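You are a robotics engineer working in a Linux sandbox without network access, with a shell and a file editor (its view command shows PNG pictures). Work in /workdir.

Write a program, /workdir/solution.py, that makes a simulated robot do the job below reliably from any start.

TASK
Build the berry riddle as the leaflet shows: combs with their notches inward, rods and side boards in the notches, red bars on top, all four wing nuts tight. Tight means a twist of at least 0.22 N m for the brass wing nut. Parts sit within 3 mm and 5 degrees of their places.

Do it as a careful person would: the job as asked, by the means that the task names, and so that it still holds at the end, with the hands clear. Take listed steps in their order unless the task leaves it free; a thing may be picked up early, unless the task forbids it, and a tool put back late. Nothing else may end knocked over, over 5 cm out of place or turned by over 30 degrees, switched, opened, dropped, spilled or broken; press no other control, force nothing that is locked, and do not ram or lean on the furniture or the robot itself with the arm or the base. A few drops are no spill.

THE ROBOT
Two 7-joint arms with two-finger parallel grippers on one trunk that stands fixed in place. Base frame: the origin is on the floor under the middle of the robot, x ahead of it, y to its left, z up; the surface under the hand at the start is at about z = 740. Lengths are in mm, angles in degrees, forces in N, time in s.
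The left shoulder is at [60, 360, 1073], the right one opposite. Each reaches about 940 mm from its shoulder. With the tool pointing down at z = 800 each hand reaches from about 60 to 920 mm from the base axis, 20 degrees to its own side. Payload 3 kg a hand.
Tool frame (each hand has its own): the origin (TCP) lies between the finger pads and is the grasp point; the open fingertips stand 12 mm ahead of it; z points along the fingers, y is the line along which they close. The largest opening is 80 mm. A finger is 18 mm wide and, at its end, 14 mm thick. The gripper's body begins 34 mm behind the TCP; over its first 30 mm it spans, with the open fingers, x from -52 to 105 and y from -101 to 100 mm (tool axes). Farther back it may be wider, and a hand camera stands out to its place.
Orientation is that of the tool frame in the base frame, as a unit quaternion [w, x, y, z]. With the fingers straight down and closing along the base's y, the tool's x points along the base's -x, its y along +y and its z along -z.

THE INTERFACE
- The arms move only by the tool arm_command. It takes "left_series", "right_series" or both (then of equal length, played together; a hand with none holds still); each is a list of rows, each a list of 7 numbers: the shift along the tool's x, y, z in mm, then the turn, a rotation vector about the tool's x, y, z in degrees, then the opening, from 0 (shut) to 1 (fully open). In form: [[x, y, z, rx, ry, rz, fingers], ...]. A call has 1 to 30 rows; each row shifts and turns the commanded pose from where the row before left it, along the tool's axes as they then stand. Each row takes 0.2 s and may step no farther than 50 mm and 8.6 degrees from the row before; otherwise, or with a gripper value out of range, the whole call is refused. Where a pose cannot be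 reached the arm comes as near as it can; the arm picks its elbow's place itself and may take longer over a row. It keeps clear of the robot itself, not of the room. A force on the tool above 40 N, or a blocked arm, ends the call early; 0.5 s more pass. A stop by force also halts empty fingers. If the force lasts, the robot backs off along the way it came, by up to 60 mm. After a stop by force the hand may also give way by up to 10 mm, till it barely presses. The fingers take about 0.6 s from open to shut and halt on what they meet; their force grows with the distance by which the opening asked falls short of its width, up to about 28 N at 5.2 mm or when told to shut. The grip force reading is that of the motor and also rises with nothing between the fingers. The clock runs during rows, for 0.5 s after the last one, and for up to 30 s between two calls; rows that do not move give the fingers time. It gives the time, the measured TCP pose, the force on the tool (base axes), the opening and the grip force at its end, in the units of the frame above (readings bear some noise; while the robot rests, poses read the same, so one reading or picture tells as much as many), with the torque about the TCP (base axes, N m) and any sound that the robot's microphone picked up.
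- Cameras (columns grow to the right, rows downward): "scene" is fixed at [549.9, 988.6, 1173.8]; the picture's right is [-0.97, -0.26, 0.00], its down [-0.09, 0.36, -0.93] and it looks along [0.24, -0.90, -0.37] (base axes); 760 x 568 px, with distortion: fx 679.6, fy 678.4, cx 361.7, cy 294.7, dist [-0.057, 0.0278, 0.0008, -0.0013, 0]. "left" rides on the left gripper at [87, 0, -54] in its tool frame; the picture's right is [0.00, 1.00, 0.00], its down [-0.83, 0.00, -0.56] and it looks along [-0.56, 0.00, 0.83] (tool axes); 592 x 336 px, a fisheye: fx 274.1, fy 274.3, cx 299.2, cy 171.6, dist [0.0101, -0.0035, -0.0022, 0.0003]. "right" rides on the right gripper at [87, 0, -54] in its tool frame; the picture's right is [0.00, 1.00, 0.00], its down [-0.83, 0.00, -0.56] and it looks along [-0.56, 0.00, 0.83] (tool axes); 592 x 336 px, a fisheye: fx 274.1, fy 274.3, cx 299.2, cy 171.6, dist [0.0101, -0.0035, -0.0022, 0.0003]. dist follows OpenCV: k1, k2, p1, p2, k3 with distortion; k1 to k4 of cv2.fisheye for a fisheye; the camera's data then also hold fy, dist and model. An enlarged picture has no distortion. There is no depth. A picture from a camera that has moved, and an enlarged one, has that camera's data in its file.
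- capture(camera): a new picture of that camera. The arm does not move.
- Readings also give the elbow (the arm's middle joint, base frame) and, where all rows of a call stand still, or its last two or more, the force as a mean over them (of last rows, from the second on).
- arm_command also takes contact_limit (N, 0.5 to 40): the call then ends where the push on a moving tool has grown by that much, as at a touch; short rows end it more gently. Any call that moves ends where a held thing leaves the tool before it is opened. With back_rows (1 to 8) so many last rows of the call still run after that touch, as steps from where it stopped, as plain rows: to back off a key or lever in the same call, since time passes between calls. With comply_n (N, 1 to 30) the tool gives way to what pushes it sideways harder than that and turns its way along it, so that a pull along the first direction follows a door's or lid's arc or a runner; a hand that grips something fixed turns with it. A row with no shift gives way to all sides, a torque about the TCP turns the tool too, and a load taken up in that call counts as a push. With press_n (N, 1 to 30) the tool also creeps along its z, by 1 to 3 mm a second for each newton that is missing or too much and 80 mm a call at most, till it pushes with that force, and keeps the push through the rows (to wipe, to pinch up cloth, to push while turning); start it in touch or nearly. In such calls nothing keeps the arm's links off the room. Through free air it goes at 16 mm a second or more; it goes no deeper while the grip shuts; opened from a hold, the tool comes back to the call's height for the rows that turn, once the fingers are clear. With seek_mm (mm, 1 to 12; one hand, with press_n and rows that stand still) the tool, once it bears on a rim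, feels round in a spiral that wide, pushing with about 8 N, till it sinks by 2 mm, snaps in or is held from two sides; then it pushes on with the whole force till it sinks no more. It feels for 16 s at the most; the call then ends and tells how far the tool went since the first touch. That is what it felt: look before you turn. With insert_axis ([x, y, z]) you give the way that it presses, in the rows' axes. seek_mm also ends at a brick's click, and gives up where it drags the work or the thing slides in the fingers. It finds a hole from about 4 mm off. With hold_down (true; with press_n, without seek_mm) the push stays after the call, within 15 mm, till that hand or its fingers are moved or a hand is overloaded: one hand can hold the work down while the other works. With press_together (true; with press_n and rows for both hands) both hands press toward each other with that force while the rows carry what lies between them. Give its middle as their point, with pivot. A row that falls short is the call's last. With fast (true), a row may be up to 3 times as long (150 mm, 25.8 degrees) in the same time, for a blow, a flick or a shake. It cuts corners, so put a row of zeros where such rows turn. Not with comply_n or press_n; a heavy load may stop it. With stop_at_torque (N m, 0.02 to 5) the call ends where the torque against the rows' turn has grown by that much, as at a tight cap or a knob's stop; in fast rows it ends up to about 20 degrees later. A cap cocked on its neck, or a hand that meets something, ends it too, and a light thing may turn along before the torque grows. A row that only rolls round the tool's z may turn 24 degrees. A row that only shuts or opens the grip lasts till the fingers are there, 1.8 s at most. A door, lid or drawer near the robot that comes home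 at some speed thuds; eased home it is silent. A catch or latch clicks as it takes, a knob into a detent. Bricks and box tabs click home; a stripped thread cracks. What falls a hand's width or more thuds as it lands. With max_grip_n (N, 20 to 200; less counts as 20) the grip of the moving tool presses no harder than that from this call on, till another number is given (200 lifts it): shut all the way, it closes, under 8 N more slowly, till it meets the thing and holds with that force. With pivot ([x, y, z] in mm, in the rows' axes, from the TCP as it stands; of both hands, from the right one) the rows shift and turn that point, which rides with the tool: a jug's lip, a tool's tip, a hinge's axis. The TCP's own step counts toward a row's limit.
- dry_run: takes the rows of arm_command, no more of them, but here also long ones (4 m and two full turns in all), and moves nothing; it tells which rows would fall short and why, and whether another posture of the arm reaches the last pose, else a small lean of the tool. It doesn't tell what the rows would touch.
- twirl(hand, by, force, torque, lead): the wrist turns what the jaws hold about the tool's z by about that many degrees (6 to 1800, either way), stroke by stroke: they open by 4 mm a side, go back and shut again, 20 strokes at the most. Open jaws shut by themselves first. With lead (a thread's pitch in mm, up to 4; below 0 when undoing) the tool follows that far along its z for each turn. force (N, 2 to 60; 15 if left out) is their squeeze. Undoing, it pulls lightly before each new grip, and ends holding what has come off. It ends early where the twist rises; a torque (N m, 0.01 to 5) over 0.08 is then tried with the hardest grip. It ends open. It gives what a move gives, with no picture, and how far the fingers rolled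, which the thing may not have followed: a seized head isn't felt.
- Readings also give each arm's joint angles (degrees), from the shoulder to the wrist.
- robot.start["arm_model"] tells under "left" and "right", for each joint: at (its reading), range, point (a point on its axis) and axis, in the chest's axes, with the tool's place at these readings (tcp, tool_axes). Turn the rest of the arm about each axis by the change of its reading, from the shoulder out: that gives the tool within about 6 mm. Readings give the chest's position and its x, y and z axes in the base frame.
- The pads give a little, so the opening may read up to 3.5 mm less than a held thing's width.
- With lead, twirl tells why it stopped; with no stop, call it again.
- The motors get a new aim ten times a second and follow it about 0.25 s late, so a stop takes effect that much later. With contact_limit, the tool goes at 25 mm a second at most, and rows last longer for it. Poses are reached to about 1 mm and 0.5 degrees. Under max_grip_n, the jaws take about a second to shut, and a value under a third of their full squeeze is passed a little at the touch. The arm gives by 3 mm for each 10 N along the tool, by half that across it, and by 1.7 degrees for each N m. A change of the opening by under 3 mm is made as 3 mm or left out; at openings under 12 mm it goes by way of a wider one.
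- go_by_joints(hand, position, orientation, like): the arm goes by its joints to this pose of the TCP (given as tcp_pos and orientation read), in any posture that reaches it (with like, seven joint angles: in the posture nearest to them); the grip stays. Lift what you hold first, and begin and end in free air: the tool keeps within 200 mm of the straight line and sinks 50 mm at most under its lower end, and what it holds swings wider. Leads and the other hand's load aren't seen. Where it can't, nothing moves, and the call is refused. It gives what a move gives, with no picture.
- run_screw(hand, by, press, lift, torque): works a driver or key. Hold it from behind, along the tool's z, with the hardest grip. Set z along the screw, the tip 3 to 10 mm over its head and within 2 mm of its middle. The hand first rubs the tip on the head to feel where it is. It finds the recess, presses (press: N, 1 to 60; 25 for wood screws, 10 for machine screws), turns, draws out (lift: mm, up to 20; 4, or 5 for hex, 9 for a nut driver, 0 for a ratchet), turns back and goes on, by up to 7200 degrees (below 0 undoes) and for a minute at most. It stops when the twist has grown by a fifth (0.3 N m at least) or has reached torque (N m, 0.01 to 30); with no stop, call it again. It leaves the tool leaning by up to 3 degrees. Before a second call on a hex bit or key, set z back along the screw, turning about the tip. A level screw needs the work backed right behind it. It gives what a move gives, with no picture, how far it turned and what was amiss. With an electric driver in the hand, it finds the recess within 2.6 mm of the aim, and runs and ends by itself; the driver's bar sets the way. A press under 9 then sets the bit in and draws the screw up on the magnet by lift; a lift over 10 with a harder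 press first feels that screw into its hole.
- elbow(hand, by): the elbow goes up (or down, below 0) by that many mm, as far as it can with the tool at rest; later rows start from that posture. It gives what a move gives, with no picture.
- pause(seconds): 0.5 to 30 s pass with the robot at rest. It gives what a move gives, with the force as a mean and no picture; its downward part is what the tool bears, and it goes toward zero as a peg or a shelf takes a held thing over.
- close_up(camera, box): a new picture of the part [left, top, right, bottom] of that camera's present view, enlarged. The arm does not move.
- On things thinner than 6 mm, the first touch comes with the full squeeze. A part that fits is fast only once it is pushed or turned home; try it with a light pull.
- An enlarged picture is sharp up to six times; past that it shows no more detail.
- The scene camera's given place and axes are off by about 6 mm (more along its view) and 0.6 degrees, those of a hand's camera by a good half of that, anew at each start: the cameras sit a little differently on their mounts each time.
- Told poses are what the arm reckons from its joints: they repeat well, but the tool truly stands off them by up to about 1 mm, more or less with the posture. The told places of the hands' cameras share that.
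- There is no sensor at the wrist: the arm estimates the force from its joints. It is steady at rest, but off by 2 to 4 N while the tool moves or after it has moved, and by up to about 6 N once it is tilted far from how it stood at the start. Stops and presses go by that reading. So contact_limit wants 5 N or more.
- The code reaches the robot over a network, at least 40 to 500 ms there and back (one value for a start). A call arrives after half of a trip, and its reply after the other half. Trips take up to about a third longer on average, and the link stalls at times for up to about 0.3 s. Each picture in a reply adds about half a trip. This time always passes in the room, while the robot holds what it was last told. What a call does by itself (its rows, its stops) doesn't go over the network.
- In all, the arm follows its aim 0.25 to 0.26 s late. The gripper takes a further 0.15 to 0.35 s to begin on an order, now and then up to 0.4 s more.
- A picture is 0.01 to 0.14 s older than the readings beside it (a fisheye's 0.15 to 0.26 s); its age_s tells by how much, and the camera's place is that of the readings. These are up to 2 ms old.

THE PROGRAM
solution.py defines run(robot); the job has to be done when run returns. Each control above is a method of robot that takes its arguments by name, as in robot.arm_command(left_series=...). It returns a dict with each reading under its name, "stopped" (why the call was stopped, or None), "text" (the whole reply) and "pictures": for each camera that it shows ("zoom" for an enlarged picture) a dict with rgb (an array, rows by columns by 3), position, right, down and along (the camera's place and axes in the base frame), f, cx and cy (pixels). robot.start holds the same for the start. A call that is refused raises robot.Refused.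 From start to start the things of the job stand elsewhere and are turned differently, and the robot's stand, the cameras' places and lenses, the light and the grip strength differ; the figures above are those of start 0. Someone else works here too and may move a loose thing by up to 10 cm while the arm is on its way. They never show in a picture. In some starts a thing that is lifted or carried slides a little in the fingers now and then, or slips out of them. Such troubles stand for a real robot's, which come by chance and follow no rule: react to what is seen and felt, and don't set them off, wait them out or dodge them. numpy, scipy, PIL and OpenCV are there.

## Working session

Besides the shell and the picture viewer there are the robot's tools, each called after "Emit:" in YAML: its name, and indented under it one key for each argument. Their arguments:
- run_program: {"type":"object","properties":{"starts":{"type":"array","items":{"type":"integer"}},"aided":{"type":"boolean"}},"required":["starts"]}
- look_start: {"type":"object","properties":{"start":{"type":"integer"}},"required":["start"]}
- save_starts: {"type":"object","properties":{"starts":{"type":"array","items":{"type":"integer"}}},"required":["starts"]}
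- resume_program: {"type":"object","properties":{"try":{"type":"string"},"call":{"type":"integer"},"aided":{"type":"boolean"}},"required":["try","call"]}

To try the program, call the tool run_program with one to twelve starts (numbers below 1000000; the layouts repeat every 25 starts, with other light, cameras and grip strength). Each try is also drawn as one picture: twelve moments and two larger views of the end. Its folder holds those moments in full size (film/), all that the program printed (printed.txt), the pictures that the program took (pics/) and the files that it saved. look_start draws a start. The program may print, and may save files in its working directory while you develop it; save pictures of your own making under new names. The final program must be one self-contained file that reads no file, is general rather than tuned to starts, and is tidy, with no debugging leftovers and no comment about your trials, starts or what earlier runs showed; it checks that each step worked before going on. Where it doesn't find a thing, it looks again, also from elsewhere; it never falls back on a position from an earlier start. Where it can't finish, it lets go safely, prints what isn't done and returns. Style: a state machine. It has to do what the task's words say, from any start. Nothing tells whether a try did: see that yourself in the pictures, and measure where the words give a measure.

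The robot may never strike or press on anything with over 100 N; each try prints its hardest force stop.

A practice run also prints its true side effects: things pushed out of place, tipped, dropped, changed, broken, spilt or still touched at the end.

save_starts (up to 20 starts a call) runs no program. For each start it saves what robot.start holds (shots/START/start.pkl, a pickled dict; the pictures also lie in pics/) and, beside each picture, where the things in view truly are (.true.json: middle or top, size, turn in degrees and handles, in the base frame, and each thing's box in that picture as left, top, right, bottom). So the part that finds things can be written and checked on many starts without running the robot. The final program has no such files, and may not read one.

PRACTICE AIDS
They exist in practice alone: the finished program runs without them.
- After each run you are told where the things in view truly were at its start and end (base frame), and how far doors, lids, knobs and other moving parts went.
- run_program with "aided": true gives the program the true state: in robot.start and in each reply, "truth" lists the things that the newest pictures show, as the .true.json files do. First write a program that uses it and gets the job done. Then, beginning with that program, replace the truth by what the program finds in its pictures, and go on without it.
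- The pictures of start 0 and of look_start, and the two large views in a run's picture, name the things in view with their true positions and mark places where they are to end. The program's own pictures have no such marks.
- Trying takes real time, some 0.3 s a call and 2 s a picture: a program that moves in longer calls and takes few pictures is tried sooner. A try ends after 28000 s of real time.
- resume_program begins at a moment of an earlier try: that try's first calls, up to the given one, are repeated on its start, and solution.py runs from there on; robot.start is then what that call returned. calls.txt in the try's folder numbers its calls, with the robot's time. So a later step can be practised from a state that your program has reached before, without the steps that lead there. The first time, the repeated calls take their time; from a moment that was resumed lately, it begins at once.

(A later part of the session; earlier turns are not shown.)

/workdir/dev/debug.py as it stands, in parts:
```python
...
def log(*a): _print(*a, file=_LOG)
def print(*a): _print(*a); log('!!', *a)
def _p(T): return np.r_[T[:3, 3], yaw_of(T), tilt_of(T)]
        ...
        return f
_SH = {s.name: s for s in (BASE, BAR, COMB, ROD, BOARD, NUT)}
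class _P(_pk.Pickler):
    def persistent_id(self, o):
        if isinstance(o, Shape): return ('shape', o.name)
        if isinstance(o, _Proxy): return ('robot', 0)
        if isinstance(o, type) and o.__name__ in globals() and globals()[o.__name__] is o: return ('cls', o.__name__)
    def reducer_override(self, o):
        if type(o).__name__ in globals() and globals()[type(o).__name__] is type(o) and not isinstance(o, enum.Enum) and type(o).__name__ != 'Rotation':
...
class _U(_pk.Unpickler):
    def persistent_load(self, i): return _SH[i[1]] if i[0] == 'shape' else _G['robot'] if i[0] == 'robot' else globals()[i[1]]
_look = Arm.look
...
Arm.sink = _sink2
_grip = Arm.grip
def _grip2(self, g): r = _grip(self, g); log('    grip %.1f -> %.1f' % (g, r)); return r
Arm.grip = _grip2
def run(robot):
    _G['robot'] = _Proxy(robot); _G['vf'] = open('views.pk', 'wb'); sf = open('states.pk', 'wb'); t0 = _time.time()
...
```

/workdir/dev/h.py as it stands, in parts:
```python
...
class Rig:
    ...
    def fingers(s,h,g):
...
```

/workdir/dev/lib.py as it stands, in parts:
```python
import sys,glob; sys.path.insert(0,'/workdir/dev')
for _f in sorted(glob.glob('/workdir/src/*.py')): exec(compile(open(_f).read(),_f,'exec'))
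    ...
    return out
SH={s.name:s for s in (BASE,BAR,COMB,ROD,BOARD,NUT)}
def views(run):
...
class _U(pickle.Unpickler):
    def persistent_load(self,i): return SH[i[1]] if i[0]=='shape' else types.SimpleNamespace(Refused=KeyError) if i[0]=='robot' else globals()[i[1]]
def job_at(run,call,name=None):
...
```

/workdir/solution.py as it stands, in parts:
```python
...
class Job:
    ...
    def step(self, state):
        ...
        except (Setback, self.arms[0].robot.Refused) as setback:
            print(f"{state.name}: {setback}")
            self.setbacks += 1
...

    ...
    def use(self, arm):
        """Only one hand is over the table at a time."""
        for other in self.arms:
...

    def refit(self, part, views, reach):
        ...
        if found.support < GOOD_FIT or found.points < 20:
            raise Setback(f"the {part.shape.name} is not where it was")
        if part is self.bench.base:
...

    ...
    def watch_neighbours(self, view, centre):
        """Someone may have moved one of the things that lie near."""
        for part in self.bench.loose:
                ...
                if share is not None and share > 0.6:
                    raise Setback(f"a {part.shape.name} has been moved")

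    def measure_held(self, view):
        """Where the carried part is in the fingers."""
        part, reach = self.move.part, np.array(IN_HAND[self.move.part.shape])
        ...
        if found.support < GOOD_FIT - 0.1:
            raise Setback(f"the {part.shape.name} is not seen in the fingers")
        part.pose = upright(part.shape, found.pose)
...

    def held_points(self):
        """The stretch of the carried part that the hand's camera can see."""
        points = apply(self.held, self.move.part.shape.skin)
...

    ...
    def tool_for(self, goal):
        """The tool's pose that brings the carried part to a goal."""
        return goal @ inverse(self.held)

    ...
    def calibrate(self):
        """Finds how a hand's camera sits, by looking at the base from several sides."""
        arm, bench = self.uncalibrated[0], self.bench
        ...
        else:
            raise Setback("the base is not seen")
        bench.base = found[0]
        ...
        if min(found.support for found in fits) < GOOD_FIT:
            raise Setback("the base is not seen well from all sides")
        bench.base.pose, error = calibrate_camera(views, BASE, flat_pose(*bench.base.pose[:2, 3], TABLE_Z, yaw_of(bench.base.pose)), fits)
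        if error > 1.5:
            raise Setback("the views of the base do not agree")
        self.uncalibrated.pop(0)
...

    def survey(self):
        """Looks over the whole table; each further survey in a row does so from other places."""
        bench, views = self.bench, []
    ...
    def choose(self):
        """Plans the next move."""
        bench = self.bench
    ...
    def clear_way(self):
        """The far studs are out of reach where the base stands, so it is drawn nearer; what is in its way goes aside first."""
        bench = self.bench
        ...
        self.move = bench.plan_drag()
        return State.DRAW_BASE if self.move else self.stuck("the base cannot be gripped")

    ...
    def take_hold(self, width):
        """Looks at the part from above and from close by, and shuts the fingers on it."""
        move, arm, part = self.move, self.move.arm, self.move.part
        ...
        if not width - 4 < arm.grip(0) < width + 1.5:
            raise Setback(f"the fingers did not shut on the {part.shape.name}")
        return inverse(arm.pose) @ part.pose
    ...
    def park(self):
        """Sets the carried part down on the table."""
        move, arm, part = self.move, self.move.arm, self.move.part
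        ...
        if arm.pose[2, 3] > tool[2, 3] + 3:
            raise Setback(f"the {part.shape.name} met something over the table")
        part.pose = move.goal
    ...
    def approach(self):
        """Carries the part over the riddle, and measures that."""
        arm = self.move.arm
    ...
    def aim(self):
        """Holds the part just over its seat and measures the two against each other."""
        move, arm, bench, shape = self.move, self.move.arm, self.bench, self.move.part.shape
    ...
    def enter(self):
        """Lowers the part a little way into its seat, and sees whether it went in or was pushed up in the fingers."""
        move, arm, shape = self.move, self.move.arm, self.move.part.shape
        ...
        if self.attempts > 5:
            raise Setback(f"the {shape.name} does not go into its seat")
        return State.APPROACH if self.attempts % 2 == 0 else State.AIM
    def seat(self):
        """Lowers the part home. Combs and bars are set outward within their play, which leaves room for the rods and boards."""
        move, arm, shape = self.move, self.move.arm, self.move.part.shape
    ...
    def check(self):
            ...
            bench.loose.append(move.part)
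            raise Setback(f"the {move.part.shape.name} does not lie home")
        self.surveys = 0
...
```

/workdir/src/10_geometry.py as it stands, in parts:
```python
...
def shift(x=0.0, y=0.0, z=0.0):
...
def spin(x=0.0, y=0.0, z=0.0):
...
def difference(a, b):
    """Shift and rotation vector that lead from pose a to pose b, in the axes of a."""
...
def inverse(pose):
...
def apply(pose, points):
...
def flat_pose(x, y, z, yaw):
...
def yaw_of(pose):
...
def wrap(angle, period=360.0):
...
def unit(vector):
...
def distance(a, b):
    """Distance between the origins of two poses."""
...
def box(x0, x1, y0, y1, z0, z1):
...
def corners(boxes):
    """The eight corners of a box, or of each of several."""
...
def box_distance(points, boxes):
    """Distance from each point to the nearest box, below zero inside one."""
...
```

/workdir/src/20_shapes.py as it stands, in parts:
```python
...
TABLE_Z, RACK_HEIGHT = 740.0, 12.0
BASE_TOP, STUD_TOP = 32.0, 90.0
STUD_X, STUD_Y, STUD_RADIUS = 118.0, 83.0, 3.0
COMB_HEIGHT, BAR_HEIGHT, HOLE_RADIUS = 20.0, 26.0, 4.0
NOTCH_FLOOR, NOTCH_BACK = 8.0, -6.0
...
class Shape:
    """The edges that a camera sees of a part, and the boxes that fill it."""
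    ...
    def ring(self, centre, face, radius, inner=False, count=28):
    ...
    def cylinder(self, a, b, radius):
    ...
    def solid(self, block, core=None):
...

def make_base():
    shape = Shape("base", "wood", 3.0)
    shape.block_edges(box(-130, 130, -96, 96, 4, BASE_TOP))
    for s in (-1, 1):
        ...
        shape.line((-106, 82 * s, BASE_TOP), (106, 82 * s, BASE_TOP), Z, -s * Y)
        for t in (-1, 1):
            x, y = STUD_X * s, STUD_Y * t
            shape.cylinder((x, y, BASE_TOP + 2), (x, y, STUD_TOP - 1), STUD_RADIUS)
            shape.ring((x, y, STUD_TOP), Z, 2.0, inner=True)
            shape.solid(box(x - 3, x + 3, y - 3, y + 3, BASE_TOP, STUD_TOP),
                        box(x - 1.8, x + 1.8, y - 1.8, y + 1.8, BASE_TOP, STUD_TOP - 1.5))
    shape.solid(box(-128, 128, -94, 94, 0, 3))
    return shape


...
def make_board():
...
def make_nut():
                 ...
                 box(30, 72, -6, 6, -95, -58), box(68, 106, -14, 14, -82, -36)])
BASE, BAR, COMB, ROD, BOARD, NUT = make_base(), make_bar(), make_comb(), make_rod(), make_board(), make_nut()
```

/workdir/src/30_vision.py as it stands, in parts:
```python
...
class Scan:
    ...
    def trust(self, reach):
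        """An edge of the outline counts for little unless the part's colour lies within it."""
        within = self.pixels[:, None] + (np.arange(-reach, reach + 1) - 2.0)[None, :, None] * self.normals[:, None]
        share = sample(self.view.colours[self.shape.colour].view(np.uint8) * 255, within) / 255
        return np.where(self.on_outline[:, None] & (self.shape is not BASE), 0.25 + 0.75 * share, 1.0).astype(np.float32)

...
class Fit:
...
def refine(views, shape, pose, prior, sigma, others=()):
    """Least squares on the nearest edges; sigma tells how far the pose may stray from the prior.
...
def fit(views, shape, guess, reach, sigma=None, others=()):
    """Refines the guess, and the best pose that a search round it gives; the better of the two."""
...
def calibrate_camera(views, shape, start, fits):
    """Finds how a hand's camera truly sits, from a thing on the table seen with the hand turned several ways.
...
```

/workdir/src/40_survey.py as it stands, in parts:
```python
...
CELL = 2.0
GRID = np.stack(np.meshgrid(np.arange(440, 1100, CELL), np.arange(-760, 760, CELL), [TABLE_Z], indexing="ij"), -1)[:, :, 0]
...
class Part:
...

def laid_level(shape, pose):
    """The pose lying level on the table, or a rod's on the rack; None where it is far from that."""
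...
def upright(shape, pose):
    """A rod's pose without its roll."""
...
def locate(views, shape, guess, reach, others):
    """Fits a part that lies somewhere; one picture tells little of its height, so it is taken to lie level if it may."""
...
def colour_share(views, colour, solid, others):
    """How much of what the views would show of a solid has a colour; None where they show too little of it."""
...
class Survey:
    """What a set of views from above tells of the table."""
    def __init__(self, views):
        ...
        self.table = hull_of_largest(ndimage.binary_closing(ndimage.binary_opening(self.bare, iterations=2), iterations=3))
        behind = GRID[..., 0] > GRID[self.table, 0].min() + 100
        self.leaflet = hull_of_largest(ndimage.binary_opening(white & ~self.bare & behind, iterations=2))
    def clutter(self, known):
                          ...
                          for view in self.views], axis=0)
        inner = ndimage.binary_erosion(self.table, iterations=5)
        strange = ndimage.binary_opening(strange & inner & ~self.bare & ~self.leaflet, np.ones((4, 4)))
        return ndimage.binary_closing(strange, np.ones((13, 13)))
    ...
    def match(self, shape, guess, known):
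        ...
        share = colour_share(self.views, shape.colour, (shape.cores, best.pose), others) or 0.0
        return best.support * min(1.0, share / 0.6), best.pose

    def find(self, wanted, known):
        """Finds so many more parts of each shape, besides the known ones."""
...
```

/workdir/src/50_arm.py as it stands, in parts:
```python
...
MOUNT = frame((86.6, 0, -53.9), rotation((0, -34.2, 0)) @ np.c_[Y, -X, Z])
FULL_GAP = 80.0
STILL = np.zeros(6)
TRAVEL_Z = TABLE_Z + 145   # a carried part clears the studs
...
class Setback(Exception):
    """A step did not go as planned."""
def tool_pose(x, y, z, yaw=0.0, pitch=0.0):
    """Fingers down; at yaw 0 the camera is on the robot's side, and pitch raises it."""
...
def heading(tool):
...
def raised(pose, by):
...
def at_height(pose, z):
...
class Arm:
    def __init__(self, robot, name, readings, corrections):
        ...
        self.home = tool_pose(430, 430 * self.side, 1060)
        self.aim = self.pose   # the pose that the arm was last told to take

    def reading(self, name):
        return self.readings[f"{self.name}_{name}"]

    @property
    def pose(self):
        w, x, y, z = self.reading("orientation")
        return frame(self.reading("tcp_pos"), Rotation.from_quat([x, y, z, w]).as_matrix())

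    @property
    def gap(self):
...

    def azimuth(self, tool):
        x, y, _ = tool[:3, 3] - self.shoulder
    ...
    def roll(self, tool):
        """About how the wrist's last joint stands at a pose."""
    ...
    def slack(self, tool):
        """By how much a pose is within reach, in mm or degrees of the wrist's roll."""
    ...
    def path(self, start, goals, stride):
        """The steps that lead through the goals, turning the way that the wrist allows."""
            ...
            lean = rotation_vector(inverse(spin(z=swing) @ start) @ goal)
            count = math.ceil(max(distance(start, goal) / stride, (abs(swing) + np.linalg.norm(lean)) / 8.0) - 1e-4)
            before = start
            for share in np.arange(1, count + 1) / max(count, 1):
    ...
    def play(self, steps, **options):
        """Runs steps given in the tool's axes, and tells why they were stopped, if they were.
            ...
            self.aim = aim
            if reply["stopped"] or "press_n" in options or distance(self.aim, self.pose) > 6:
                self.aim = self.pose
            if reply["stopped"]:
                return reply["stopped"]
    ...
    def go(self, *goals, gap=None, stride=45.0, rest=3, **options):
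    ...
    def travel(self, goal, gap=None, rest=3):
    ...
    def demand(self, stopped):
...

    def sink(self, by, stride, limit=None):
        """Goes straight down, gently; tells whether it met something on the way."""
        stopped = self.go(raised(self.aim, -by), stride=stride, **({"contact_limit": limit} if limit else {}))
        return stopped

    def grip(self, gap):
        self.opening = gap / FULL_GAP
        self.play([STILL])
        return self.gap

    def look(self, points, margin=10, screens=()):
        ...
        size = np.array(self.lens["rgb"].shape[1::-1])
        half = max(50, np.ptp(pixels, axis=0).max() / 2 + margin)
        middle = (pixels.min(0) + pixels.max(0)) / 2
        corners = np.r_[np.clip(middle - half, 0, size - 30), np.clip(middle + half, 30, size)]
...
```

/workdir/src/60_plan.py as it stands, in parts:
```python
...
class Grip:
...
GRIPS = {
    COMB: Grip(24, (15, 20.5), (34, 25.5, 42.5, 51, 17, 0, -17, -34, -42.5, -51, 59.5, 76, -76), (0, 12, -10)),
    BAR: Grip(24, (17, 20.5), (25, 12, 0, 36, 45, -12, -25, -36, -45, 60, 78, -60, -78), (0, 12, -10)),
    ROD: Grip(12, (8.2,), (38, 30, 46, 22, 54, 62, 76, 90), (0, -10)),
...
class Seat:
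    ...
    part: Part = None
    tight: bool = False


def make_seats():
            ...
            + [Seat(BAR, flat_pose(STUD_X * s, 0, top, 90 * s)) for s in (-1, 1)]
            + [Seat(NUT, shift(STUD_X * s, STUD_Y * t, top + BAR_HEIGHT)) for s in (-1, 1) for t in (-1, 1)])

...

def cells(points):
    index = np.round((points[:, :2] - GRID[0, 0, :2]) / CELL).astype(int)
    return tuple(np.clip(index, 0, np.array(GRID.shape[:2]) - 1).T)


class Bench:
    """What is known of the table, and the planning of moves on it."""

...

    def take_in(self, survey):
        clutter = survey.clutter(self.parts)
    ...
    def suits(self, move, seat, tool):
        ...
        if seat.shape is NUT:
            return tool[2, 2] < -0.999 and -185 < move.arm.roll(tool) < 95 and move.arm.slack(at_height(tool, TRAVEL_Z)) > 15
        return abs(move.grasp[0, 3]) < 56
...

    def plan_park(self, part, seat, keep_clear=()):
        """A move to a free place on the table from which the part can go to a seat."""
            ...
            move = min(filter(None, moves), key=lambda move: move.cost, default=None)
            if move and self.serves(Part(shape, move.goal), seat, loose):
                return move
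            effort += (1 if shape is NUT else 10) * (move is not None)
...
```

```bash
cd /workdir
python3 - <<'E'
def sub(f,a,b,n=1):
    s=open(f).read(); assert s.count(a)>=1,(f,a); open(f,'w').write(s.replace(a,b) if n==0 else s.replace(a,b,n))
f='src/20_shapes.py'
sub(f,'''        for t in (-1, 1):
            x, y = STUD_X * s, STUD_Y * t
            shape.cylinder((x, y, BASE_TOP + 2), (x, y, STUD_TOP - 1), STUD_RADIUS)
            shape.ring((x, y, STUD_TOP), Z, 2.0, inner=True)
            shape.solid(box(x - 3, x + 3, y - 3, y + 3, BASE_TOP, STUD_TOP),
                        box(x - 1.8, x + 1.8, y - 1.8, y + 1.8, BASE_TOP, STUD_TOP - 1.5))
    shape.solid(box(-128, 128, -94, 94, 0, 3))
    return shape
''','''    shape.solid(box(-128, 128, -94, 94, 0, 3))
    return shape
''')
sub(f,'''def make_base():
    shape = Shape("base", "wood", 3.0)
''','''def make_studs(places, name="stud", colour=None, spacing=0.7):
    shape = Shape(name, colour, spacing)
    for x, y in places:
        shape.cylinder((x, y, BASE_TOP + 2), (x, y, STUD_TOP - 1), STUD_RADIUS)
        shape.ring((x, y, STUD_TOP), Z, 2.0, inner=True)
        shape.solid(box(x - 3, x + 3, y - 3, y + 3, BASE_TOP, STUD_TOP),
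                    box(x - 1.8, x + 1.8, y - 1.8, y + 1.8, BASE_TOP, STUD_TOP - 1.5))
    return shape


def make_base():
    shape = make_studs(STUD_PLACES, "base", "wood", 3.0)
''')
sub(f,"COMB_HEIGHT, BAR_HEIGHT, HOLE","STUD_PLACES = [(STUD_X * s, STUD_Y * t) for s in (-1, 1) for t in (-1, 1)]\nCOMB_HEIGHT, BAR_HEIGHT, HOLE")
sub(f,"make_board(), make_nut()\n","make_board(), make_nut()\nSTUD, STUDS = make_studs([(0, 0)]), make_studs(STUD_PLACES, \"studs\")\n")
f='src/30_vision.py'
sub(f,'''        within = self.pixels''','''        if self.shape in (BASE, STUD, STUDS):
            return np.ones((len(self.pixels), 2 * reach + 1), np.float32)
        within = self.pixels''')
sub(f,"self.on_outline[:, None] & (self.shape is not BASE)","self.on_outline[:, None]")
f='src/40_survey.py'
sub(f,'''        return best.support * min(1.0, share / 0.6), best.pose
''','''        return best.support * min(1.0, share / 0.6) * self.inner[cells(best.pose[:3, 3])], best.pose
''')
sub(f,'''        behind = GRID''','''        self.inner = ndimage.binary_erosion(self.table, iterations=5)
        behind = GRID''')
sub(f,'''        inner = ndimage.binary_erosion(self.table, iterations=5)
        strange = ndimage.binary_opening(strange & inner &''','''        strange = ndimage.binary_opening(strange & self.inner &''')
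sub(f,'''def laid_level(''','''def cells(points):
    """Where points lie on the grid."""
    index = np.round((points[..., :2] - GRID[0, 0, :2]) / CELL).astype(int)
    return tuple(np.clip(index, 0, np.array(GRID.shape[:2]) - 1).T)


def laid_level(''')
f='src/60_plan.py'
sub(f,'''def cells(points):
    index = np.round((points[:, :2] - GRID[0, 0, :2]) / CELL).astype(int)
    return tuple(np.clip(index, 0, np.array(GRID.shape[:2]) - 1).T)


''','')
sub(f,"BAR: Grip(24, (17, 20.5), (25, 12, 0, 36, 45, -12,","BAR: Grip(24, (17, 20.5), (34, 25, 42, 12, 0, 50, -12,")
sub(f,"[Seat(NUT, shift(STUD_X * s, STUD_Y * t, top + BAR_HEIGHT)) for s in (-1, 1) for t in (-1, 1)]","[Seat(NUT, shift(x, y, top + BAR_HEIGHT)) for x, y in STUD_PLACES]")
sub(f,"tool[2, 2] < -0.999 and -185 < move.arm.roll(tool) < 95 and move.arm.slack(at_height(tool, TRAVEL_Z)) > 15","tool[2, 2] < -0.95 and move.arm.slack(tool_pose(*tool[:2, 3], TRAVEL_Z)) > 15")
sub(f,'''            if move and self.serves(Part(shape, move.goal), seat, loose):
''','''            if move and self.serves(Part(shape, move.goal), seat, loose) and not self.hinders(Part(shape, move.goal), loose):
''')
sub(f,'''    def plan_park(''','''    def hinders(self, part, others):
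        """Whether a part would keep the hand from one of the others that is due before it."""
        for other in others:
            if ORDER.index(other.shape) < ORDER.index(part.shape) and len(around(other.points, part.pose, 150)):
                rest = [each for each in others if each is not other]
                if apart(part, other) < 45 and not self.picks(other, self.points(rest + [part])):
                    return True
        return False

    def plan_park(''')
sub(f,'''class Bench:''','''def apart(a, b):
    return box_distance(apply(inverse(a.pose), b.points), a.shape.boxes).min()


class Bench:''')
f='src/50_arm.py'
sub(f,'''        self.aim = self.pose   # the pose that the arm was last told to take
''','''        self.aim = self.pose   # the pose that the arm was last told to take
        self.least_gap = 0.0   # while the fingers hold something
''')
sub(f,'''            if reply["stopped"] or "press_n" in options or distance(self.aim, self.pose) > 6:
                self.aim = self.pose
''','''            if reply["stopped"] or distance(self.aim, self.pose) > 6:
                self.aim = self.pose
            if self.gap < self.least_gap:
                self.least_gap = 0.0
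                raise Setback(f"the part has slipped out of the {self.name} hand")
''')
sub(f,'''        stopped = self.go(raised(self.aim, -by), stride=stride, **({"contact_limit": limit} if limit else {}))
        return stopped

    def grip(self, gap):
        self.opening = gap / FULL_GAP
        self.play([STILL])
        return self.gap
''','''        return self.go(raised(self.aim, -by), stride=stride, contact_limit=limit)

    def open(self, gap):
        self.opening, self.least_gap = gap / FULL_GAP, 0.0
        self.play([STILL])

    def shut(self, width):
        """Tells whether the fingers met something of this width."""
        self.open(0)
        met = width - 4 < self.gap < width + 1.5
        self.least_gap = width - 5 if met else 0.0
        return met
''')
sub(f,"def sink(self, by, stride, limit=None):","def sink(self, by, stride, limit):")
sub(f,'''    def azimuth(''','''    @property
    def twist(self):
        """The torque against a clockwise turn, seen from above."""
        return self.reading("wrist_torque")[2]

    def azimuth(''')
sub(f,'''        half = max(50, np.ptp(pixels, axis=0).max() / 2 + margin)
''','''        half = np.maximum(50, np.ptp(pixels, axis=0) / 2 + margin)
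''')
E
cat > src/70_states.py <<'E'
# ---------------------------------------------------------------- the job

class State(enum.Enum):
    CALIBRATE = enum.auto()
    REVIEW = enum.auto()
    SURVEY = enum.auto()
    CHOOSE = enum.auto()
    DRAW_BASE = enum.auto()
    PICK = enum.auto()
    PARK = enum.auto()
    APPROACH = enum.auto()
    AIM = enum.auto()
    ENTER = enum.auto()
    SEAT = enum.auto()
    CHECK = enum.auto()
    TIGHTEN = enum.auto()
    RECOVER = enum.auto()
    FINISH = enum.auto()


LOOK_Z = TABLE_Z + 175
MOST_SETBACKS = 25
GOOD_FIT = 0.5

# How far a part may lie from where it is thought to be: along its x, y, z and about them.
ON_TABLE = {BASE: [8, 8, 1, 0.2, 0.2, 2], COMB: [8, 5, 1, 0.3, 0.3, 2], BAR: [8, 5, 1, 0.3, 0.3, 2],
            BOARD: [14, 5, 1, 0.5, 0.3, 2], ROD: [16, 5, 5, 0, 2, 2], NUT: [5, 5, 1, 1, 1, 20]}
IN_HAND = {COMB: [8, 1, 5, 1, 5, 0.5], BAR: [8, 1, 5, 1, 5, 0.5], BOARD: [8, 0.6, 5, 1, 5, 0.4],
           ROD: [8, 0.6, 5, 0, 5, 0.4], NUT: [2.5, 0.6, 3, 2, 10, 25]}
# Where the aim goes at each further attempt at a seat, along the tool's x and y.
FEELERS = [(0, 0), (0, 0), (1, 0), (-1, 0), (0, 0.7), (0, -0.7), (0, 0)]

PLAIN_TIP, PITCH = 5.5, 1.0   # a nut slides so far on to its stud before the thread takes it
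TURNING_Z = TABLE_Z + 95.2    # the fingers hold the hub all the way down, and stay clear of the bar
WING_GAP = 47.0               # the open fingers pass round the wings
TIGHT = 0.45                  # N m as read: the 0.22 that is asked, and more than the reading may be off


class Job:
    def __init__(self, robot):
        readings, corrections = dict(robot.start), {"left": np.eye(4), "right": np.eye(4)}
        self.refused = robot.Refused
        self.arms = [Arm(robot, name, readings, corrections) for name in corrections]
        self.arm = self.arms[0]   # the one over the table
        self.bench = Bench(self.arms)
        self.uncalibrated = list(self.arms)
        self.move = None          # the move under way
        self.held = None          # the carried part in the tool's frame
        self.origin = None        # where it was taken from
        self.attempts = 0         # at the present seat
        self.setbacks = 0
        self.surveys = 0          # since the last part was built in
        self.parkings = 0
        self.reviewed = False     # whether the riddle was looked over since it was last touched

    def step(self, state):
        try:
            return getattr(self, state.name.lower())()
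        except (Setback, self.refused) as setback:
            print(f"{state.name}: {setback}")
            self.setbacks += 1
            if state is State.FINISH:
                return None
            return State.RECOVER if self.setbacks <= MOST_SETBACKS else State.FINISH

    # ------------------------------------------------------------ helpers

    def use(self, arm):
        """Only one hand is over the table at a time."""
        for other in self.arms:
            if other is not arm and distance(other.aim, other.home) > 20:
                other.travel(other.home, rest=0)
        self.arm = arm
        return arm

    def refit(self, part, views, reach):
        found = locate(views, part.shape, part.pose, reach, self.bench.solids(part))
        if found.support < GOOD_FIT or found.points < 20:
            raise Setback(f"the {part.shape.name} is not where it was")
        if part is self.bench.base:
            self.bench.set_base(found.pose)
        part.pose = found.pose

    def riddle_points(self):
        return apply(self.bench.base.pose, corners(box(-130, 130, -96, 96, BASE_TOP, STUD_TOP)))

    def overlook(self, yaw, aside=0.0):
        """A picture of the whole riddle, from over its middle or from so far to one side."""
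        arm = self.arm
        pose = tool_pose(*self.bench.base.pose[:2, 3], LOOK_Z, yaw) @ shift(28, aside)
        back = unit((arm.shoulder - pose[:3, 3]) * (X + Y))
        arm.travel(next((shift(*back * way) @ pose for way in range(0, 200, 10) if arm.slack(shift(*back * way) @ pose) > 5), pose))
        return arm.look(self.riddle_points())

    def refit_riddle(self, views):
        """The base, then its studs, which matter most, then the combs, which have some play on them."""
        bench, base = self.bench, self.bench.base
        self.refit(base, views, ON_TABLE[BASE])
        found = fit(views, STUDS, base.pose, [3, 3, 0, 0, 0, 0.6], others=bench.solids(base))
        if found.support > GOOD_FIT:
            bench.set_base(found.pose)
        for comb in bench.open_combs():
            found = refine(views, COMB, comb.pose, comb.pose, [0.7, 0.7, 0.05, 0, 0, 0.3], bench.solids(comb))
            if found.support > GOOD_FIT:
                comb.pose = found.pose

    def watch_neighbours(self, view, centre):
        """Someone may have moved one of the things that lie near."""
        for part in self.bench.loose:
            if part is not self.move.part and len(around(part.points, centre, 130)):
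                share = colour_share([view], "table", (part.shape.cores, part.pose), self.bench.solids(part))
                if share is not None and share > 0.6:
                    raise Setback(f"a {part.shape.name} has been moved")

    def measure_held(self, view):
        """Where the carried part is in the fingers."""
        part, reach = self.move.part, np.array(IN_HAND[self.move.part.shape])
        guess = view.tool @ self.held
        found = fit([view], part.shape, guess, reach)
        if found.support < 0.7:
            found = max(found, fit([view], part.shape, guess, reach * [3, 1, 3, 1, 3, 1]), key=lambda each: each.support)
        if found.support < (0.3 if part.shape is NUT else 0.4):
            raise Setback(f"the {part.shape.name} is not seen in the fingers")
        part.pose = upright(part.shape, found.pose)
        self.held = inverse(view.tool) @ part.pose

    def held_points(self):
        """The stretch of the carried part that the hand's camera can see."""
        points = apply(self.held, self.move.part.shape.skin)
        return apply(self.arm.pose, points[(points[:, 0] > -20) & (points[:, 0] < 115)])

    def seat_pose(self):
        """Where the carried part is to end, the way round that it is carried."""
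        pose = self.bench.place_of(self.move.seat)
        way = min(WAYS_ROUND[self.move.part.shape], key=lambda way: abs(wrap(yaw_of(pose) + way - yaw_of(self.move.goal))))
        return pose @ spin(z=way)

    def tool_for(self, goal):
        """The tool's pose that brings the carried part to a goal."""
        return goal @ inverse(self.held)

    def let_go(self):
        arm = self.arm
        arm.open(arm.gap + RELEASE_GAP + 1)
        self.held = None
        arm.demand(arm.go(raised(arm.aim, 24), stride=8, rest=0))

    # ------------------------------------------------------------ looking round

    def calibrate(self):
        """Finds how a hand's camera sits, by looking at the base from several sides."""
        arm, bench = self.use(self.uncalibrated[0]), self.bench
        for x, y in ((720, 60), (700, 250), (620, -60)):
            arm.travel(tool_pose(x, y * arm.side, TABLE_Z + 290), gap=FULL_GAP)
            views = [arm.look(corners(box(560, 1000, -230, 230, TABLE_Z, TABLE_Z)))]
            found = Survey(views).find({BASE: 1}, [])
            if found:
                break
        else:
            raise Setback("the base is not seen")
        bench.base = found[0]
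        centre = shift(min(bench.base.pose[0, 3], 820), np.clip(bench.base.pose[1, 3], -30, 30), TABLE_Z)
        for x, y, z, yaw, pitch in ((-80, 80, 260, 75, 0), (-70, 60, 170, 0, 0), (-60, 110, 210, -90, 0), (-30, 110, 190, -170, 20)):
            arm.travel(centre @ tool_pose(x, y * arm.side, z, yaw * arm.side, pitch))
            views.append(arm.look(self.riddle_points()))
        fits = [fit([view], BASE, bench.base.pose, [14, 14, 7, 2, 2, 2]) for view in views]
        if min(found.support for found in fits) < GOOD_FIT:
            raise Setback("the base is not seen well from all sides")
        bench.base.pose, error = calibrate_camera(views, BASE, flat_pose(*bench.base.pose[:2, 3], TABLE_Z, yaw_of(bench.base.pose)), fits)
        if error > 1.5:
            raise Setback("the views of the base do not agree")
        self.uncalibrated.pop(0)
        return State.CALIBRATE if self.uncalibrated else State.SURVEY

    def survey(self):
        """Looks over the whole table; each further survey in a row does so from other places."""
        bench, views = self.bench, []
        x, y, z = ((700, 0, 330), (640, 50, 290), (750, -40, 360))[self.surveys % 3]
        self.surveys += 1
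        for arm in sorted(self.arms, key=lambda arm: arm is not self.arm):
            self.use(arm)
            for middle in (110, 380):
                arm.travel(tool_pose(x, (middle + y) * arm.side, TABLE_Z + z), gap=FULL_GAP)
                views.append(arm.look(corners(box(540, 1000, middle - 230, middle + 230, TABLE_Z, TABLE_Z)) * [1, arm.side, 1]))
        survey, bench.loose = Survey(views), []
        if not self.reviewed:
            found = locate(views, BASE, bench.base.pose, ON_TABLE[BASE], bench.solids(bench.base))
            for pose in [found.pose] if found.support > GOOD_FIT else [base.pose for base in survey.find({BASE: 1}, [])]:
                bench.set_base(pose @ spin(z=180 * round(wrap(yaw_of(bench.base.pose) - yaw_of(pose)) / 180)))
        wanted = {shape: sum(seat.shape is shape and not seat.part for seat in bench.seats) for shape in ORDER}
        bench.loose = survey.find(wanted, bench.built)
        bench.take_in(survey)
        return State.SURVEY if len(bench.loose) < sum(wanted.values()) and self.surveys < 2 else State.CHOOSE

    def lies_home(self, part, views):
        """Whether the views show a part at its seat rather than riding on something; its pose follows what they show."""
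        others = self.bench.solids(part)
        if part.shape is NUT:
            found = fit(views, NUT, raised(part.pose, 3), [1, 1, 4, 0, 0, 90], others=others)
            return found.support > GOOD_FIT
        home = refine(views, part.shape, part.pose, part.pose, [1, 0.7, 0.2, 0.2, 0.05, 0.3], others)
        free = fit(views, part.shape, raised(part.pose, 7), [4, 2, 7, 2, 3, 1], others=others)
        if home.support > max(GOOD_FIT + 0.05, free.support - 0.08):
            part.pose = upright(part.shape, home.pose)
            return True
        part.pose = upright(part.shape, free.pose)
        return False

    def review(self):
        """Looks the riddle over from two sides, and notes which seats are filled."""
        bench, yaw = self.bench, yaw_of(self.bench.base.pose)
        yaw = max((yaw, yaw + 180), key=lambda yaw: self.arm.slack(tool_pose(*bench.base.pose[:2, 3], LOOK_Z, yaw)))
        views = [self.overlook(yaw, aside) for aside in (-55, 55)]
        bench.loose = [part for part in bench.loose if apart(bench.base, part) > 2 and part.pose[2, 3] < TABLE_Z + 30]
        self.refit_riddle(views)
        for seat in bench.open_seats():
            part = seat.part = seat.part or Part(seat.shape, bench.place_of(seat))
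            if not self.lies_home(part, views):
                seat.part = None
        self.reviewed = True
        return State.SURVEY if bench.next_seats() else State.CHOOSE

    def choose(self):
        """Plans the next move."""
        bench = self.bench
        if bench.site is None:
            bench.choose_site()
        way = difference(bench.site, bench.base.pose)
        if np.linalg.norm(way[:2]) > (10 if len(bench.built) == 1 else 25) or abs(way[5]) > 8:
            return self.clear_way()
        seats = bench.next_seats()
        for seat in bench.seats:
            if seat.shape is NUT and seat.part and seat.tightenings < (1 if seats else 2):
                arm = max(self.arms, key=lambda arm: arm.slack(tool_pose(*seat.part.pose[:3, 3])) + 20 * (arm is self.arm))
                self.move = Move(0, arm, seat.part, None, WING_GAP, seat=seat)
                return State.TIGHTEN
        if not seats:
            return State.FINISH if self.reviewed else State.REVIEW
        self.move = bench.plan_build(seats)
        if self.move:
            return State.PICK
        due = [part for part in bench.loose if part.shape is seats[0].shape]
        neighbours = [other for part in due for other in bench.loose if other not in due and apart(part, other) < 40]
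        return self.park_one([(part, seats[0]) for part in due] + [(part, None) for part in neighbours])

    def clear_way(self):
        """The far studs are out of reach where the base stands, so it is drawn nearer; what is in its way goes aside first."""
        bench = self.bench
        bench.choose_site()
        blockers, _ = bench.in_the_way(bench.site)
        finished = bench.points(bench.built_before(NUT))
        blockers += [part for part in bench.loose if part.shape is NUT and part not in blockers and not bench.picks(part, finished)]
        if blockers:
            return self.park_one([(part, None) for part in sorted(blockers, key=lambda part: part.shape is not NUT)],
                                 bench.base_sweep(bench.site))
        self.move = bench.plan_drag()
        return State.DRAW_BASE if self.move else self.stuck("the base cannot be gripped")

    def park_one(self, choices, keep_clear=()):
        if self.parkings < 30:
            for part, seat in choices:
                for target in [seat] if seat else self.bench.seats_by_need(part):
                    self.move = self.bench.plan_park(part, target, keep_clear)
                    if self.move:
                        self.parkings += 1
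                        return State.PICK
        return self.stuck("no way is found to fetch the next part")

    def stuck(self, reason):
        print(reason)
        return State.SURVEY if self.surveys < 4 else State.FINISH

    # ------------------------------------------------------------ moving things on the table

    def take_hold(self, width):
        """Looks at the part from above and from close by, and shuts the fingers on it."""
        move, arm, part = self.move, self.use(self.move.arm), self.move.part
        self.reviewed = False
        tool = part.pose @ move.grasp
        arm.travel(at_height(tool, TRAVEL_Z), gap=move.gap)
        view = arm.look(np.concatenate([part.points, apply(tool, corners(box(-90, 90, -90, 90, 0, 0)))]))
        self.refit(part, [view], ON_TABLE[part.shape])
        self.watch_neighbours(view, tool)
        tool = part.pose @ move.grasp
        hover = raised(tool, part.shape.boxes[:, 1, 2].max() * (part.shape is not BASE) + 32 * (part.shape is BASE) - move.grasp[2, 3] + 12.2 + 14)
        arm.demand(arm.go(at_height(tool, TRAVEL_Z), at_height(tool, max(hover[2, 3], TABLE_Z + 58)), stride=30))
        view = arm.look(around(part.points, tool @ shift(x=30), 110 if part.shape is BASE else 75), margin=25)
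        self.refit(part, [view], np.array(ON_TABLE[part.shape]) / 2)
        tool = part.pose @ move.grasp
        over = at_height(tool, arm.aim[2, 3])
        arm.demand(arm.go(over))
        arm.align(over, max(0.5, (move.gap - width) / 6))
        arm.demand(arm.sink(over[2, 3] - tool[2, 3], 5, limit=7))
        if not arm.shut(width):
            raise Setback(f"the fingers did not shut on the {part.shape.name}")
        return inverse(arm.pose) @ part.pose

    def draw_base(self):
        arm, bench = self.move.arm, self.bench
        in_hand = self.take_hold(14)
        way = [base.pose @ inverse(in_hand) for base in bench.base_sweep(bench.site)[1:]]
        arm.demand(arm.go(*way, stride=8, contact_limit=25))
        bench.set_base(arm.pose @ in_hand)
        self.let_go()
        self.refit_riddle([self.overlook(heading(arm.aim))])
        return State.SURVEY

    def pick(self):
        move, arm = self.move, self.move.arm
        self.held = self.take_hold(GRIPS[move.part.shape].width)
        self.origin, self.attempts = move.part.pose, 0
        arm.demand(arm.go(raised(arm.aim, 16), stride=4, rest=0))
        arm.travel(at_height(arm.aim, TRAVEL_Z))
        self.measure_held(arm.look(self.held_points()))
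        return State.APPROACH if move.seat else State.PARK

    def park(self):
        """Sets the carried part down on the table."""
        move, arm, part = self.move, self.arm, self.move.part
        arm.travel(at_height(self.tool_for(move.goal), TRAVEL_Z))
        view = arm.look(np.concatenate([self.held_points(), apply(move.goal, part.shape.skin)]))
        self.measure_held(view)
        if move.goal is not self.origin:
            self.watch_neighbours(view, move.goal)
        tool = self.tool_for(move.goal)
        arm.demand(arm.go(at_height(tool, TRAVEL_Z), raised(tool, 45), stride=30, rest=0))
        arm.sink(45.4, 5, limit=6)
        if arm.pose[2, 3] > tool[2, 3] + 3:
            raise Setback(f"the {part.shape.name} met something over the table")
        part.pose = move.goal
        self.let_go()
        if move.goal is self.origin:
            return State.RECOVER
        arm.travel(at_height(arm.aim, TRAVEL_Z))
        self.refit(part, [arm.look(part.points)], ON_TABLE[part.shape])
        return State.CHOOSE

    # ------------------------------------------------------------ building in

    def approach(self):
        """Carries the part over the riddle, and measures that."""
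        view = self.overlook(heading(self.tool_for(self.seat_pose())))
        self.move.part.pose = view.tool @ self.held
        self.refit_riddle([view])
        return State.AIM

    def aim(self):
        """Holds the part just over its seat and measures the two against each other."""
        arm, bench, shape = self.arm, self.bench, self.move.part.shape
        on_studs = shape not in (ROD, BOARD)
        hover = raised(self.tool_for(self.seat_pose()), ENTRY[shape] + (13 if on_studs else 6))
        arm.demand(arm.go(at_height(hover, max(arm.aim[2, 3], hover[2, 3])), hover, stride=30))
        if on_studs:
            places = [bench.base.pose @ shift(x, y) for x, y in STUD_PLACES]
            mark = min(places, key=lambda place: distance(place, hover @ shift(x=40)))
            points = apply(mark, corners(box(-8, 8, -8, 8, STUD_TOP - 14, STUD_TOP)))
        else:
            comb = min(bench.open_combs(), key=lambda comb: distance(comb.pose, hover @ MOUNT))
            mark, points = comb.pose, around(comb.points, hover @ shift(x=85), 40)
        view = arm.look(np.concatenate([self.held_points(), points]))
        self.measure_held(view)
        if on_studs:
            found = fit([view], STUD, mark, [3, 3, 0, 0, 0, 0], [1.5, 1.5, 0, 0, 0, 0], bench.solids(bench.base))
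        else:
            found = refine([view], COMB, mark, mark, [0.5, 0.5, 0.2, 0, 0, 0], bench.solids(comb))
        if found.support > GOOD_FIT and found.points > 12:
            bench.set_base(shift(*(found.pose[:2, 3] - mark[:2, 3])) @ bench.base.pose)
        hover = raised(self.tool_for(self.seat_pose()), ENTRY[shape] + 3) @ shift(*FEELERS[self.attempts])
        arm.demand(arm.go(raised(hover, 3), hover, stride=8))
        arm.align(hover, *{BOARD: (0.35, 120), ROD: (0.6, 60)}.get(shape, (0.5, 0)))
        return State.ENTER

    def enter(self):
        """Lowers the part a little way into its seat, and sees whether it went in or was pushed up in the fingers."""
        move, arm, shape = self.move, self.arm, self.move.part.shape
        before, top = self.held, arm.aim
        depth = 3 + min({COMB: 11, BAR: 11, NUT: PLAIN_TIP - 0.5}.get(shape, 7), ENTRY[shape] - move.short)
        stopped = arm.sink(depth, 2, limit=6)
        if shape is NUT:
            stopped = arm.pose[2, 3] > top[2, 3] - depth + 2.5
        self.measure_held(arm.look(self.held_points()))
        near_end = np.sign(before[0, 0]) * shape.boxes[:, 1, 0].max() * X
        if not stopped and abs(apply(self.held, near_end) - apply(before, near_end))[2] < 2.2:
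            return State.SEAT
        self.attempts += 1
        arm.demand(arm.go(raised(top, 8), stride=5))
        if self.attempts == len(FEELERS):
            raise Setback(f"the {shape.name} does not go into its seat")
        return State.APPROACH if self.attempts % 3 == 1 else State.AIM

    def seat(self):
        """Lowers the part home. Combs and bars are set outward within their play, which leaves room for the rods and boards."""
        move, arm, bench, shape = self.move, self.arm, self.bench, self.move.part.shape
        goal = self.seat_pose()
        if shape in (COMB, BAR):
            if shape is COMB:
                arm.demand(arm.sink(arm.aim[2, 3] - self.tool_for(goal)[2, 3] - 2, 5, limit=10))
            outward = unit((goal[:3, 3] - bench.base.pose[:3, 3]) * (X + Y))
            arm.demand(arm.go(shift(*outward * (1.6 if shape is COMB else 0.6)) @ arm.aim, stride=1))
            goal = shift(*outward * 0.8) @ goal
        if shape is NUT:
            arm.open(WING_GAP)
            self.held, move.part.pose = None, raised(goal, ENTRY[NUT] - PLAIN_TIP)
            bench.build_in(move.part, move.seat)
            return State.TIGHTEN
        if not move.short:
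            arm.sink(arm.aim[2, 3] - self.tool_for(goal)[2, 3] + 0.3, 4, limit=8)
        move.part.pose = goal
        self.let_go()
        return State.CHECK

    def check(self):
        """Looks at the part from one side, from where its height shows."""
        move, arm, bench = self.move, self.arm, self.bench
        across = (move.part.pose[:3, 3] - bench.base.pose[:3, 3]) @ arm.aim[:3, 1]
        view = self.overlook(heading(arm.aim), across - math.copysign(max(75, abs(across)), across))
        bench.build_in(move.part, move.seat)
        self.refit_riddle([view])
        if not self.lies_home(move.part, [view]):
            move.seat.part = None
            raise Setback(f"the {move.part.shape.name} does not lie home")
        self.surveys = 0
        return State.CHOOSE

    # ------------------------------------------------------------ the nuts

    def measure_nut(self):
        """Fits the nut on its stud, and tells how high it stands over the bar."""
        nut, home = self.move.part, self.bench.place_of(self.move.seat)
        view = self.arm.look(apply(home, corners(box(-18, 18, -18, 18, 0, 26))), margin=0)
        guesses = [flat_pose(*home[:2, 3], nut.pose[2, 3], yaw_of(nut.pose) + turn) for turn in (0, -45, 45, 90)]
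        found = Fit(nut.pose)
        for guess in guesses:
            if found.support < 0.55:
                found = max(found, fit([view], NUT, guess, [2, 2, 4, 0, 0, 25], [0.1, 0.1, 4, 0, 0, 25]), key=lambda each: each.support)
        if found.support < 0.3:
            self.move.seat.part = None
            raise Setback("the nut is not seen on its stud")
        nut.pose = found.pose
        return found.pose[2, 3] - home[2, 3]

    def grip_nut(self, start):
        """Goes round the wings with open fingers, and shuts them on the hub."""
        arm = self.arm
        arm.opening, arm.least_gap = WING_GAP / FULL_GAP, 0.0
        arm.demand(arm.play([STILL] + arm.path(arm.aim, [start], 9)))
        if not arm.shut(GRIPS[NUT].width):
            raise Setback("the fingers did not shut on the nut")

    def turn_nut(self, end, pace, press=0.0):
        """Turns the gripped nut till the hand is at the end of its stroke; tells whether the nut became tight."""
        arm = self.arm
        while (way := (heading(arm.aim) - heading(end) + 90) % 360 - 90) > 2:
            count = math.ceil(way / pace)
            stopped = arm.play([np.array([0, 0, way / 360 * PITCH + press, 0, 0, way]) / count] * count, stop_at_torque=0.35)
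            press = 0.0
            if stopped or arm.twist > 0.2:
                for _ in range(6):
                    if not 0.12 < arm.twist < TIGHT and not stopped:
                        break
                    stopped = arm.play([np.array([0, 0, 0, 0, 0, 4]), STILL, STILL])
                if arm.twist >= TIGHT:
                    return True
        return False

    def tighten(self):
        """Runs the nut down in half turns, the last ones slowly, till its twist is read to be enough."""
        seat, nut, arm = self.move.seat, self.move.part, self.use(self.move.arm)
        self.reviewed = False
        centre = self.bench.place_of(seat)
        last = arm.azimuth(centre) + arm.side * np.mean(arm.roll_range) - 90

        def at(yaw):
            return tool_pose(*self.bench.place_of(seat)[:2, 3], TURNING_Z, yaw)

        def along_wings():
            return at(last + 15 + (yaw_of(nut.pose) - last - 15) % 180)

        if distance(arm.aim, at(0)) > 12:
            arm.travel(at_height(along_wings(), TRAVEL_Z), gap=WING_GAP)
            self.refit_riddle([arm.look(self.riddle_points())])
            arm.demand(arm.go(raised(along_wings(), 22), stride=20))
            arm.demand(arm.sink(22, 5, limit=7))
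        height = self.measure_nut()
        start = along_wings()
        for stroke in range(30):
            self.grip_nut(start)
            if self.turn_nut(at(last), 22.5 if height > 1.8 else 6, press=1.2 * (height > 5)):
                break
            start, height = at(last + 180), height - PITCH / 2 * (stroke > 0)
        else:
            raise Setback("the nut does not become tight")
        nut.pose = flat_pose(*centre[:3, 3], heading(arm.aim) + 28)
        arm.open(WING_GAP)
        height = self.measure_nut()
        arm.demand(arm.go(raised(arm.aim, 24), stride=12, rest=0))
        if height > 2:
            raise Setback("the nut binds before it is down")
        seat.tightenings += 1
        self.surveys = 0
        return State.CHOOSE

    # ------------------------------------------------------------ setbacks and the end

    def free_hand(self):
        """Lets go, and rises."""
        arm = self.arm
        self.held = None
        if arm.aim[2, 3] < TRAVEL_Z - 1:
            if arm.gap > 1 and not arm.opening:
                arm.open(arm.gap + RELEASE_GAP)
            arm.least_gap = 0.0
            arm.travel(at_height(arm.aim, TRAVEL_Z))

    def recover(self):
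        """A part that the hand still holds goes back to where it lay; then the robot looks at how things stand."""
        if self.uncalibrated:
            return State.CALIBRATE
        if self.held is not None and self.arm.least_gap:
            self.arm.travel(at_height(self.arm.aim, TRAVEL_Z))
            self.move.goal, self.move.seat = self.origin, None
            return State.PARK
        self.free_hand()
        return State.REVIEW if len(self.bench.built) > 1 else State.SURVEY

    def finish(self):
        """Sets down what the hand may hold, clears the hands away and tells what is left to do."""
        for seat in self.bench.seats:
            if not seat.part:
                print(f"Not done: a {seat.shape.name} is not in its place.")
            elif seat.shape is NUT and not seat.tightenings:
                print("Not done: a nut is not tight.")
        if self.held is not None and self.arm.least_gap:
            self.arm.travel(at_height(self.tool_for(self.origin), TRAVEL_Z))
            self.arm.sink(TRAVEL_Z - self.tool_for(self.origin)[2, 3], 5, limit=6)
        self.free_hand()
        self.use(None)
        return None


def run(robot):
    job, state = Job(robot), State.CALIBRATE
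    while state:
        state = job.step(state)
E
python3 - <<'E'
def sub(f,a,b,n=1):
    s=open(f).read(); assert s.count(a)>=1,(f,a); open(f,'w').write(s.replace(a,b) if n==0 else s.replace(a,b,n))
import os; os.chdir('/workdir')
f='src/60_plan.py'
sub(f,"    tight: bool = False\n","    tightenings: int = 0\n")
sub(f,'''    def take_in(''','''    def build_in(self, part, seat):
        self.loose.remove(part)
        seat.part = part

    def place_of(self, seat):
        """Where a seat is now. Rods and boards go by the combs, the rest by the studs."""
        pose = self.base.pose @ seat.place
        if seat.shape in (ROD, BOARD):
            notches = [apply(comb.part.pose @ inverse(comb.place) @ seat.place, [np.sign(comb.place[0, 3]) * STUD_X, 0, 0])
                       for comb in self.seats[:2]]
            return flat_pose(*np.mean(notches, axis=0), math.degrees(math.atan2(*(notches[1] - notches[0])[1::-1])))
        return flat_pose(*pose[:3, 3], yaw_of(pose))

    def open_combs(self):
        """The combs on the base, as long as no bar covers them."""
        covered = any(seat.part for seat in self.seats if seat.shape is BAR)
        return [seat.part for seat in self.seats[:2] if seat.part and not covered]

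    def open_seats(self):
        """The seats that are to be seen, up to the leaflet's present step."""
        last = ORDER.index((self.next_seats() or self.seats)[-1].shape)
        first = ORDER.index(COMB if last < ORDER.index(ROD) else ROD)
        return [seat for seat in self.seats if first <= ORDER.index(seat.shape) <= min(last, ORDER.index(BAR))]

    def take_in(''')
f='src/70_states.py'
sub(f,'''        if part.shape is NUT:
            found = fit(views, NUT, raised(part.pose, 3), [1, 1, 4, 0, 0, 90], others=others)
            return found.support > GOOD_FIT
''','')
sub(f,'''        hover = raised(tool, part.shape.boxes[:, 1, 2].max() * (part.shape is not BASE) + 32 * (part.shape is BASE) - move.grasp[2, 3] + 12.2 + 14)
        arm.demand(arm.go(at_height(tool, TRAVEL_Z), at_height(tool, max(hover[2, 3], TABLE_Z + 58)), stride=30))
''','''        hover = max(tool[2, 3] + 32, TABLE_Z + 58)
        arm.demand(arm.go(at_height(tool, TRAVEL_Z), at_height(tool, hover), stride=30))
''')
f='src/50_arm.py'
sub(f,'''            count = math.ceil(max(distance(start, goal) / stride, (abs(swing) + np.linalg.norm(lean)) / 8.0) - 1e-4)
''','''            roll_only = np.linalg.norm(lean) < 0.01 and start[2, 2] < -0.999999 and stride < 10
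            count = math.ceil(max(distance(start, goal) / stride, (abs(swing) + np.linalg.norm(lean)) / (23 if roll_only else 8)) - 1e-4)
''')
f='dev/debug.py'
sub(f,'''_grip = Arm.grip
def _grip2(self, g): r = _grip(self, g); log('    grip %.1f -> %.1f' % (g, r)); return r
Arm.grip = _grip2
''','''_shut = Arm.shut
def _shut2(self, g):
    r = _shut(self, g)
    if _G['state'] != 'TIGHTEN' or not r: log('    shut %.1f -> %.1f' % (g, self.gap))
    return r
Arm.shut = _shut2
_turn = Job.turn_nut
def _turn2(self, *a, **k):
    r = _turn(self, *a, **k); m = self.arm; log('    turn', a[1], _p(m.pose)[:3], 'h%.0f' % heading(m.pose), 'F', m.force, 'T', m.twist, 'gap', m.gap, r, 't%.0f' % _G['t']); return r
Job.turn_nut = _turn2
''')
sub(f,"(BASE, BAR, COMB, ROD, BOARD, NUT)}","(BASE, BAR, COMB, ROD, BOARD, NUT, STUD, STUDS)}")
sub(f,"        if isinstance(o, _Proxy): return ('robot', 0)\n","        if isinstance(o, _Proxy): return ('robot', 0)\n        if o is _G['robot'].Refused: return ('refused', 0)\n")
sub(f,"_G['robot'] if i[0] == 'robot' else","_G['robot'] if i[0] == 'robot' else _G['robot'].Refused if i[0] == 'refused' else")
sub('dev/lib.py',"(BASE,BAR,COMB,ROD,BOARD,NUT)}","(BASE,BAR,COMB,ROD,BOARD,NUT,STUD,STUDS)}")
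sub('dev/lib.py',"if i[0]=='robot' else","if i[0]=='robot' else KeyError if i[0]=='refused' else")
E
grep -n "boxes\[0\|boxes\[:, 1, 2\]" src/*.py
```

```text
src/20_shapes.py:115:    shape.block_edges(shape.boxes[0])
src/40_survey.py:89:        mask = cover(view, [(boxes[boxes[:, 1, 2] > 3], pose)], -0.5) & ~cover(view, others + view.screens, 0.5)
```

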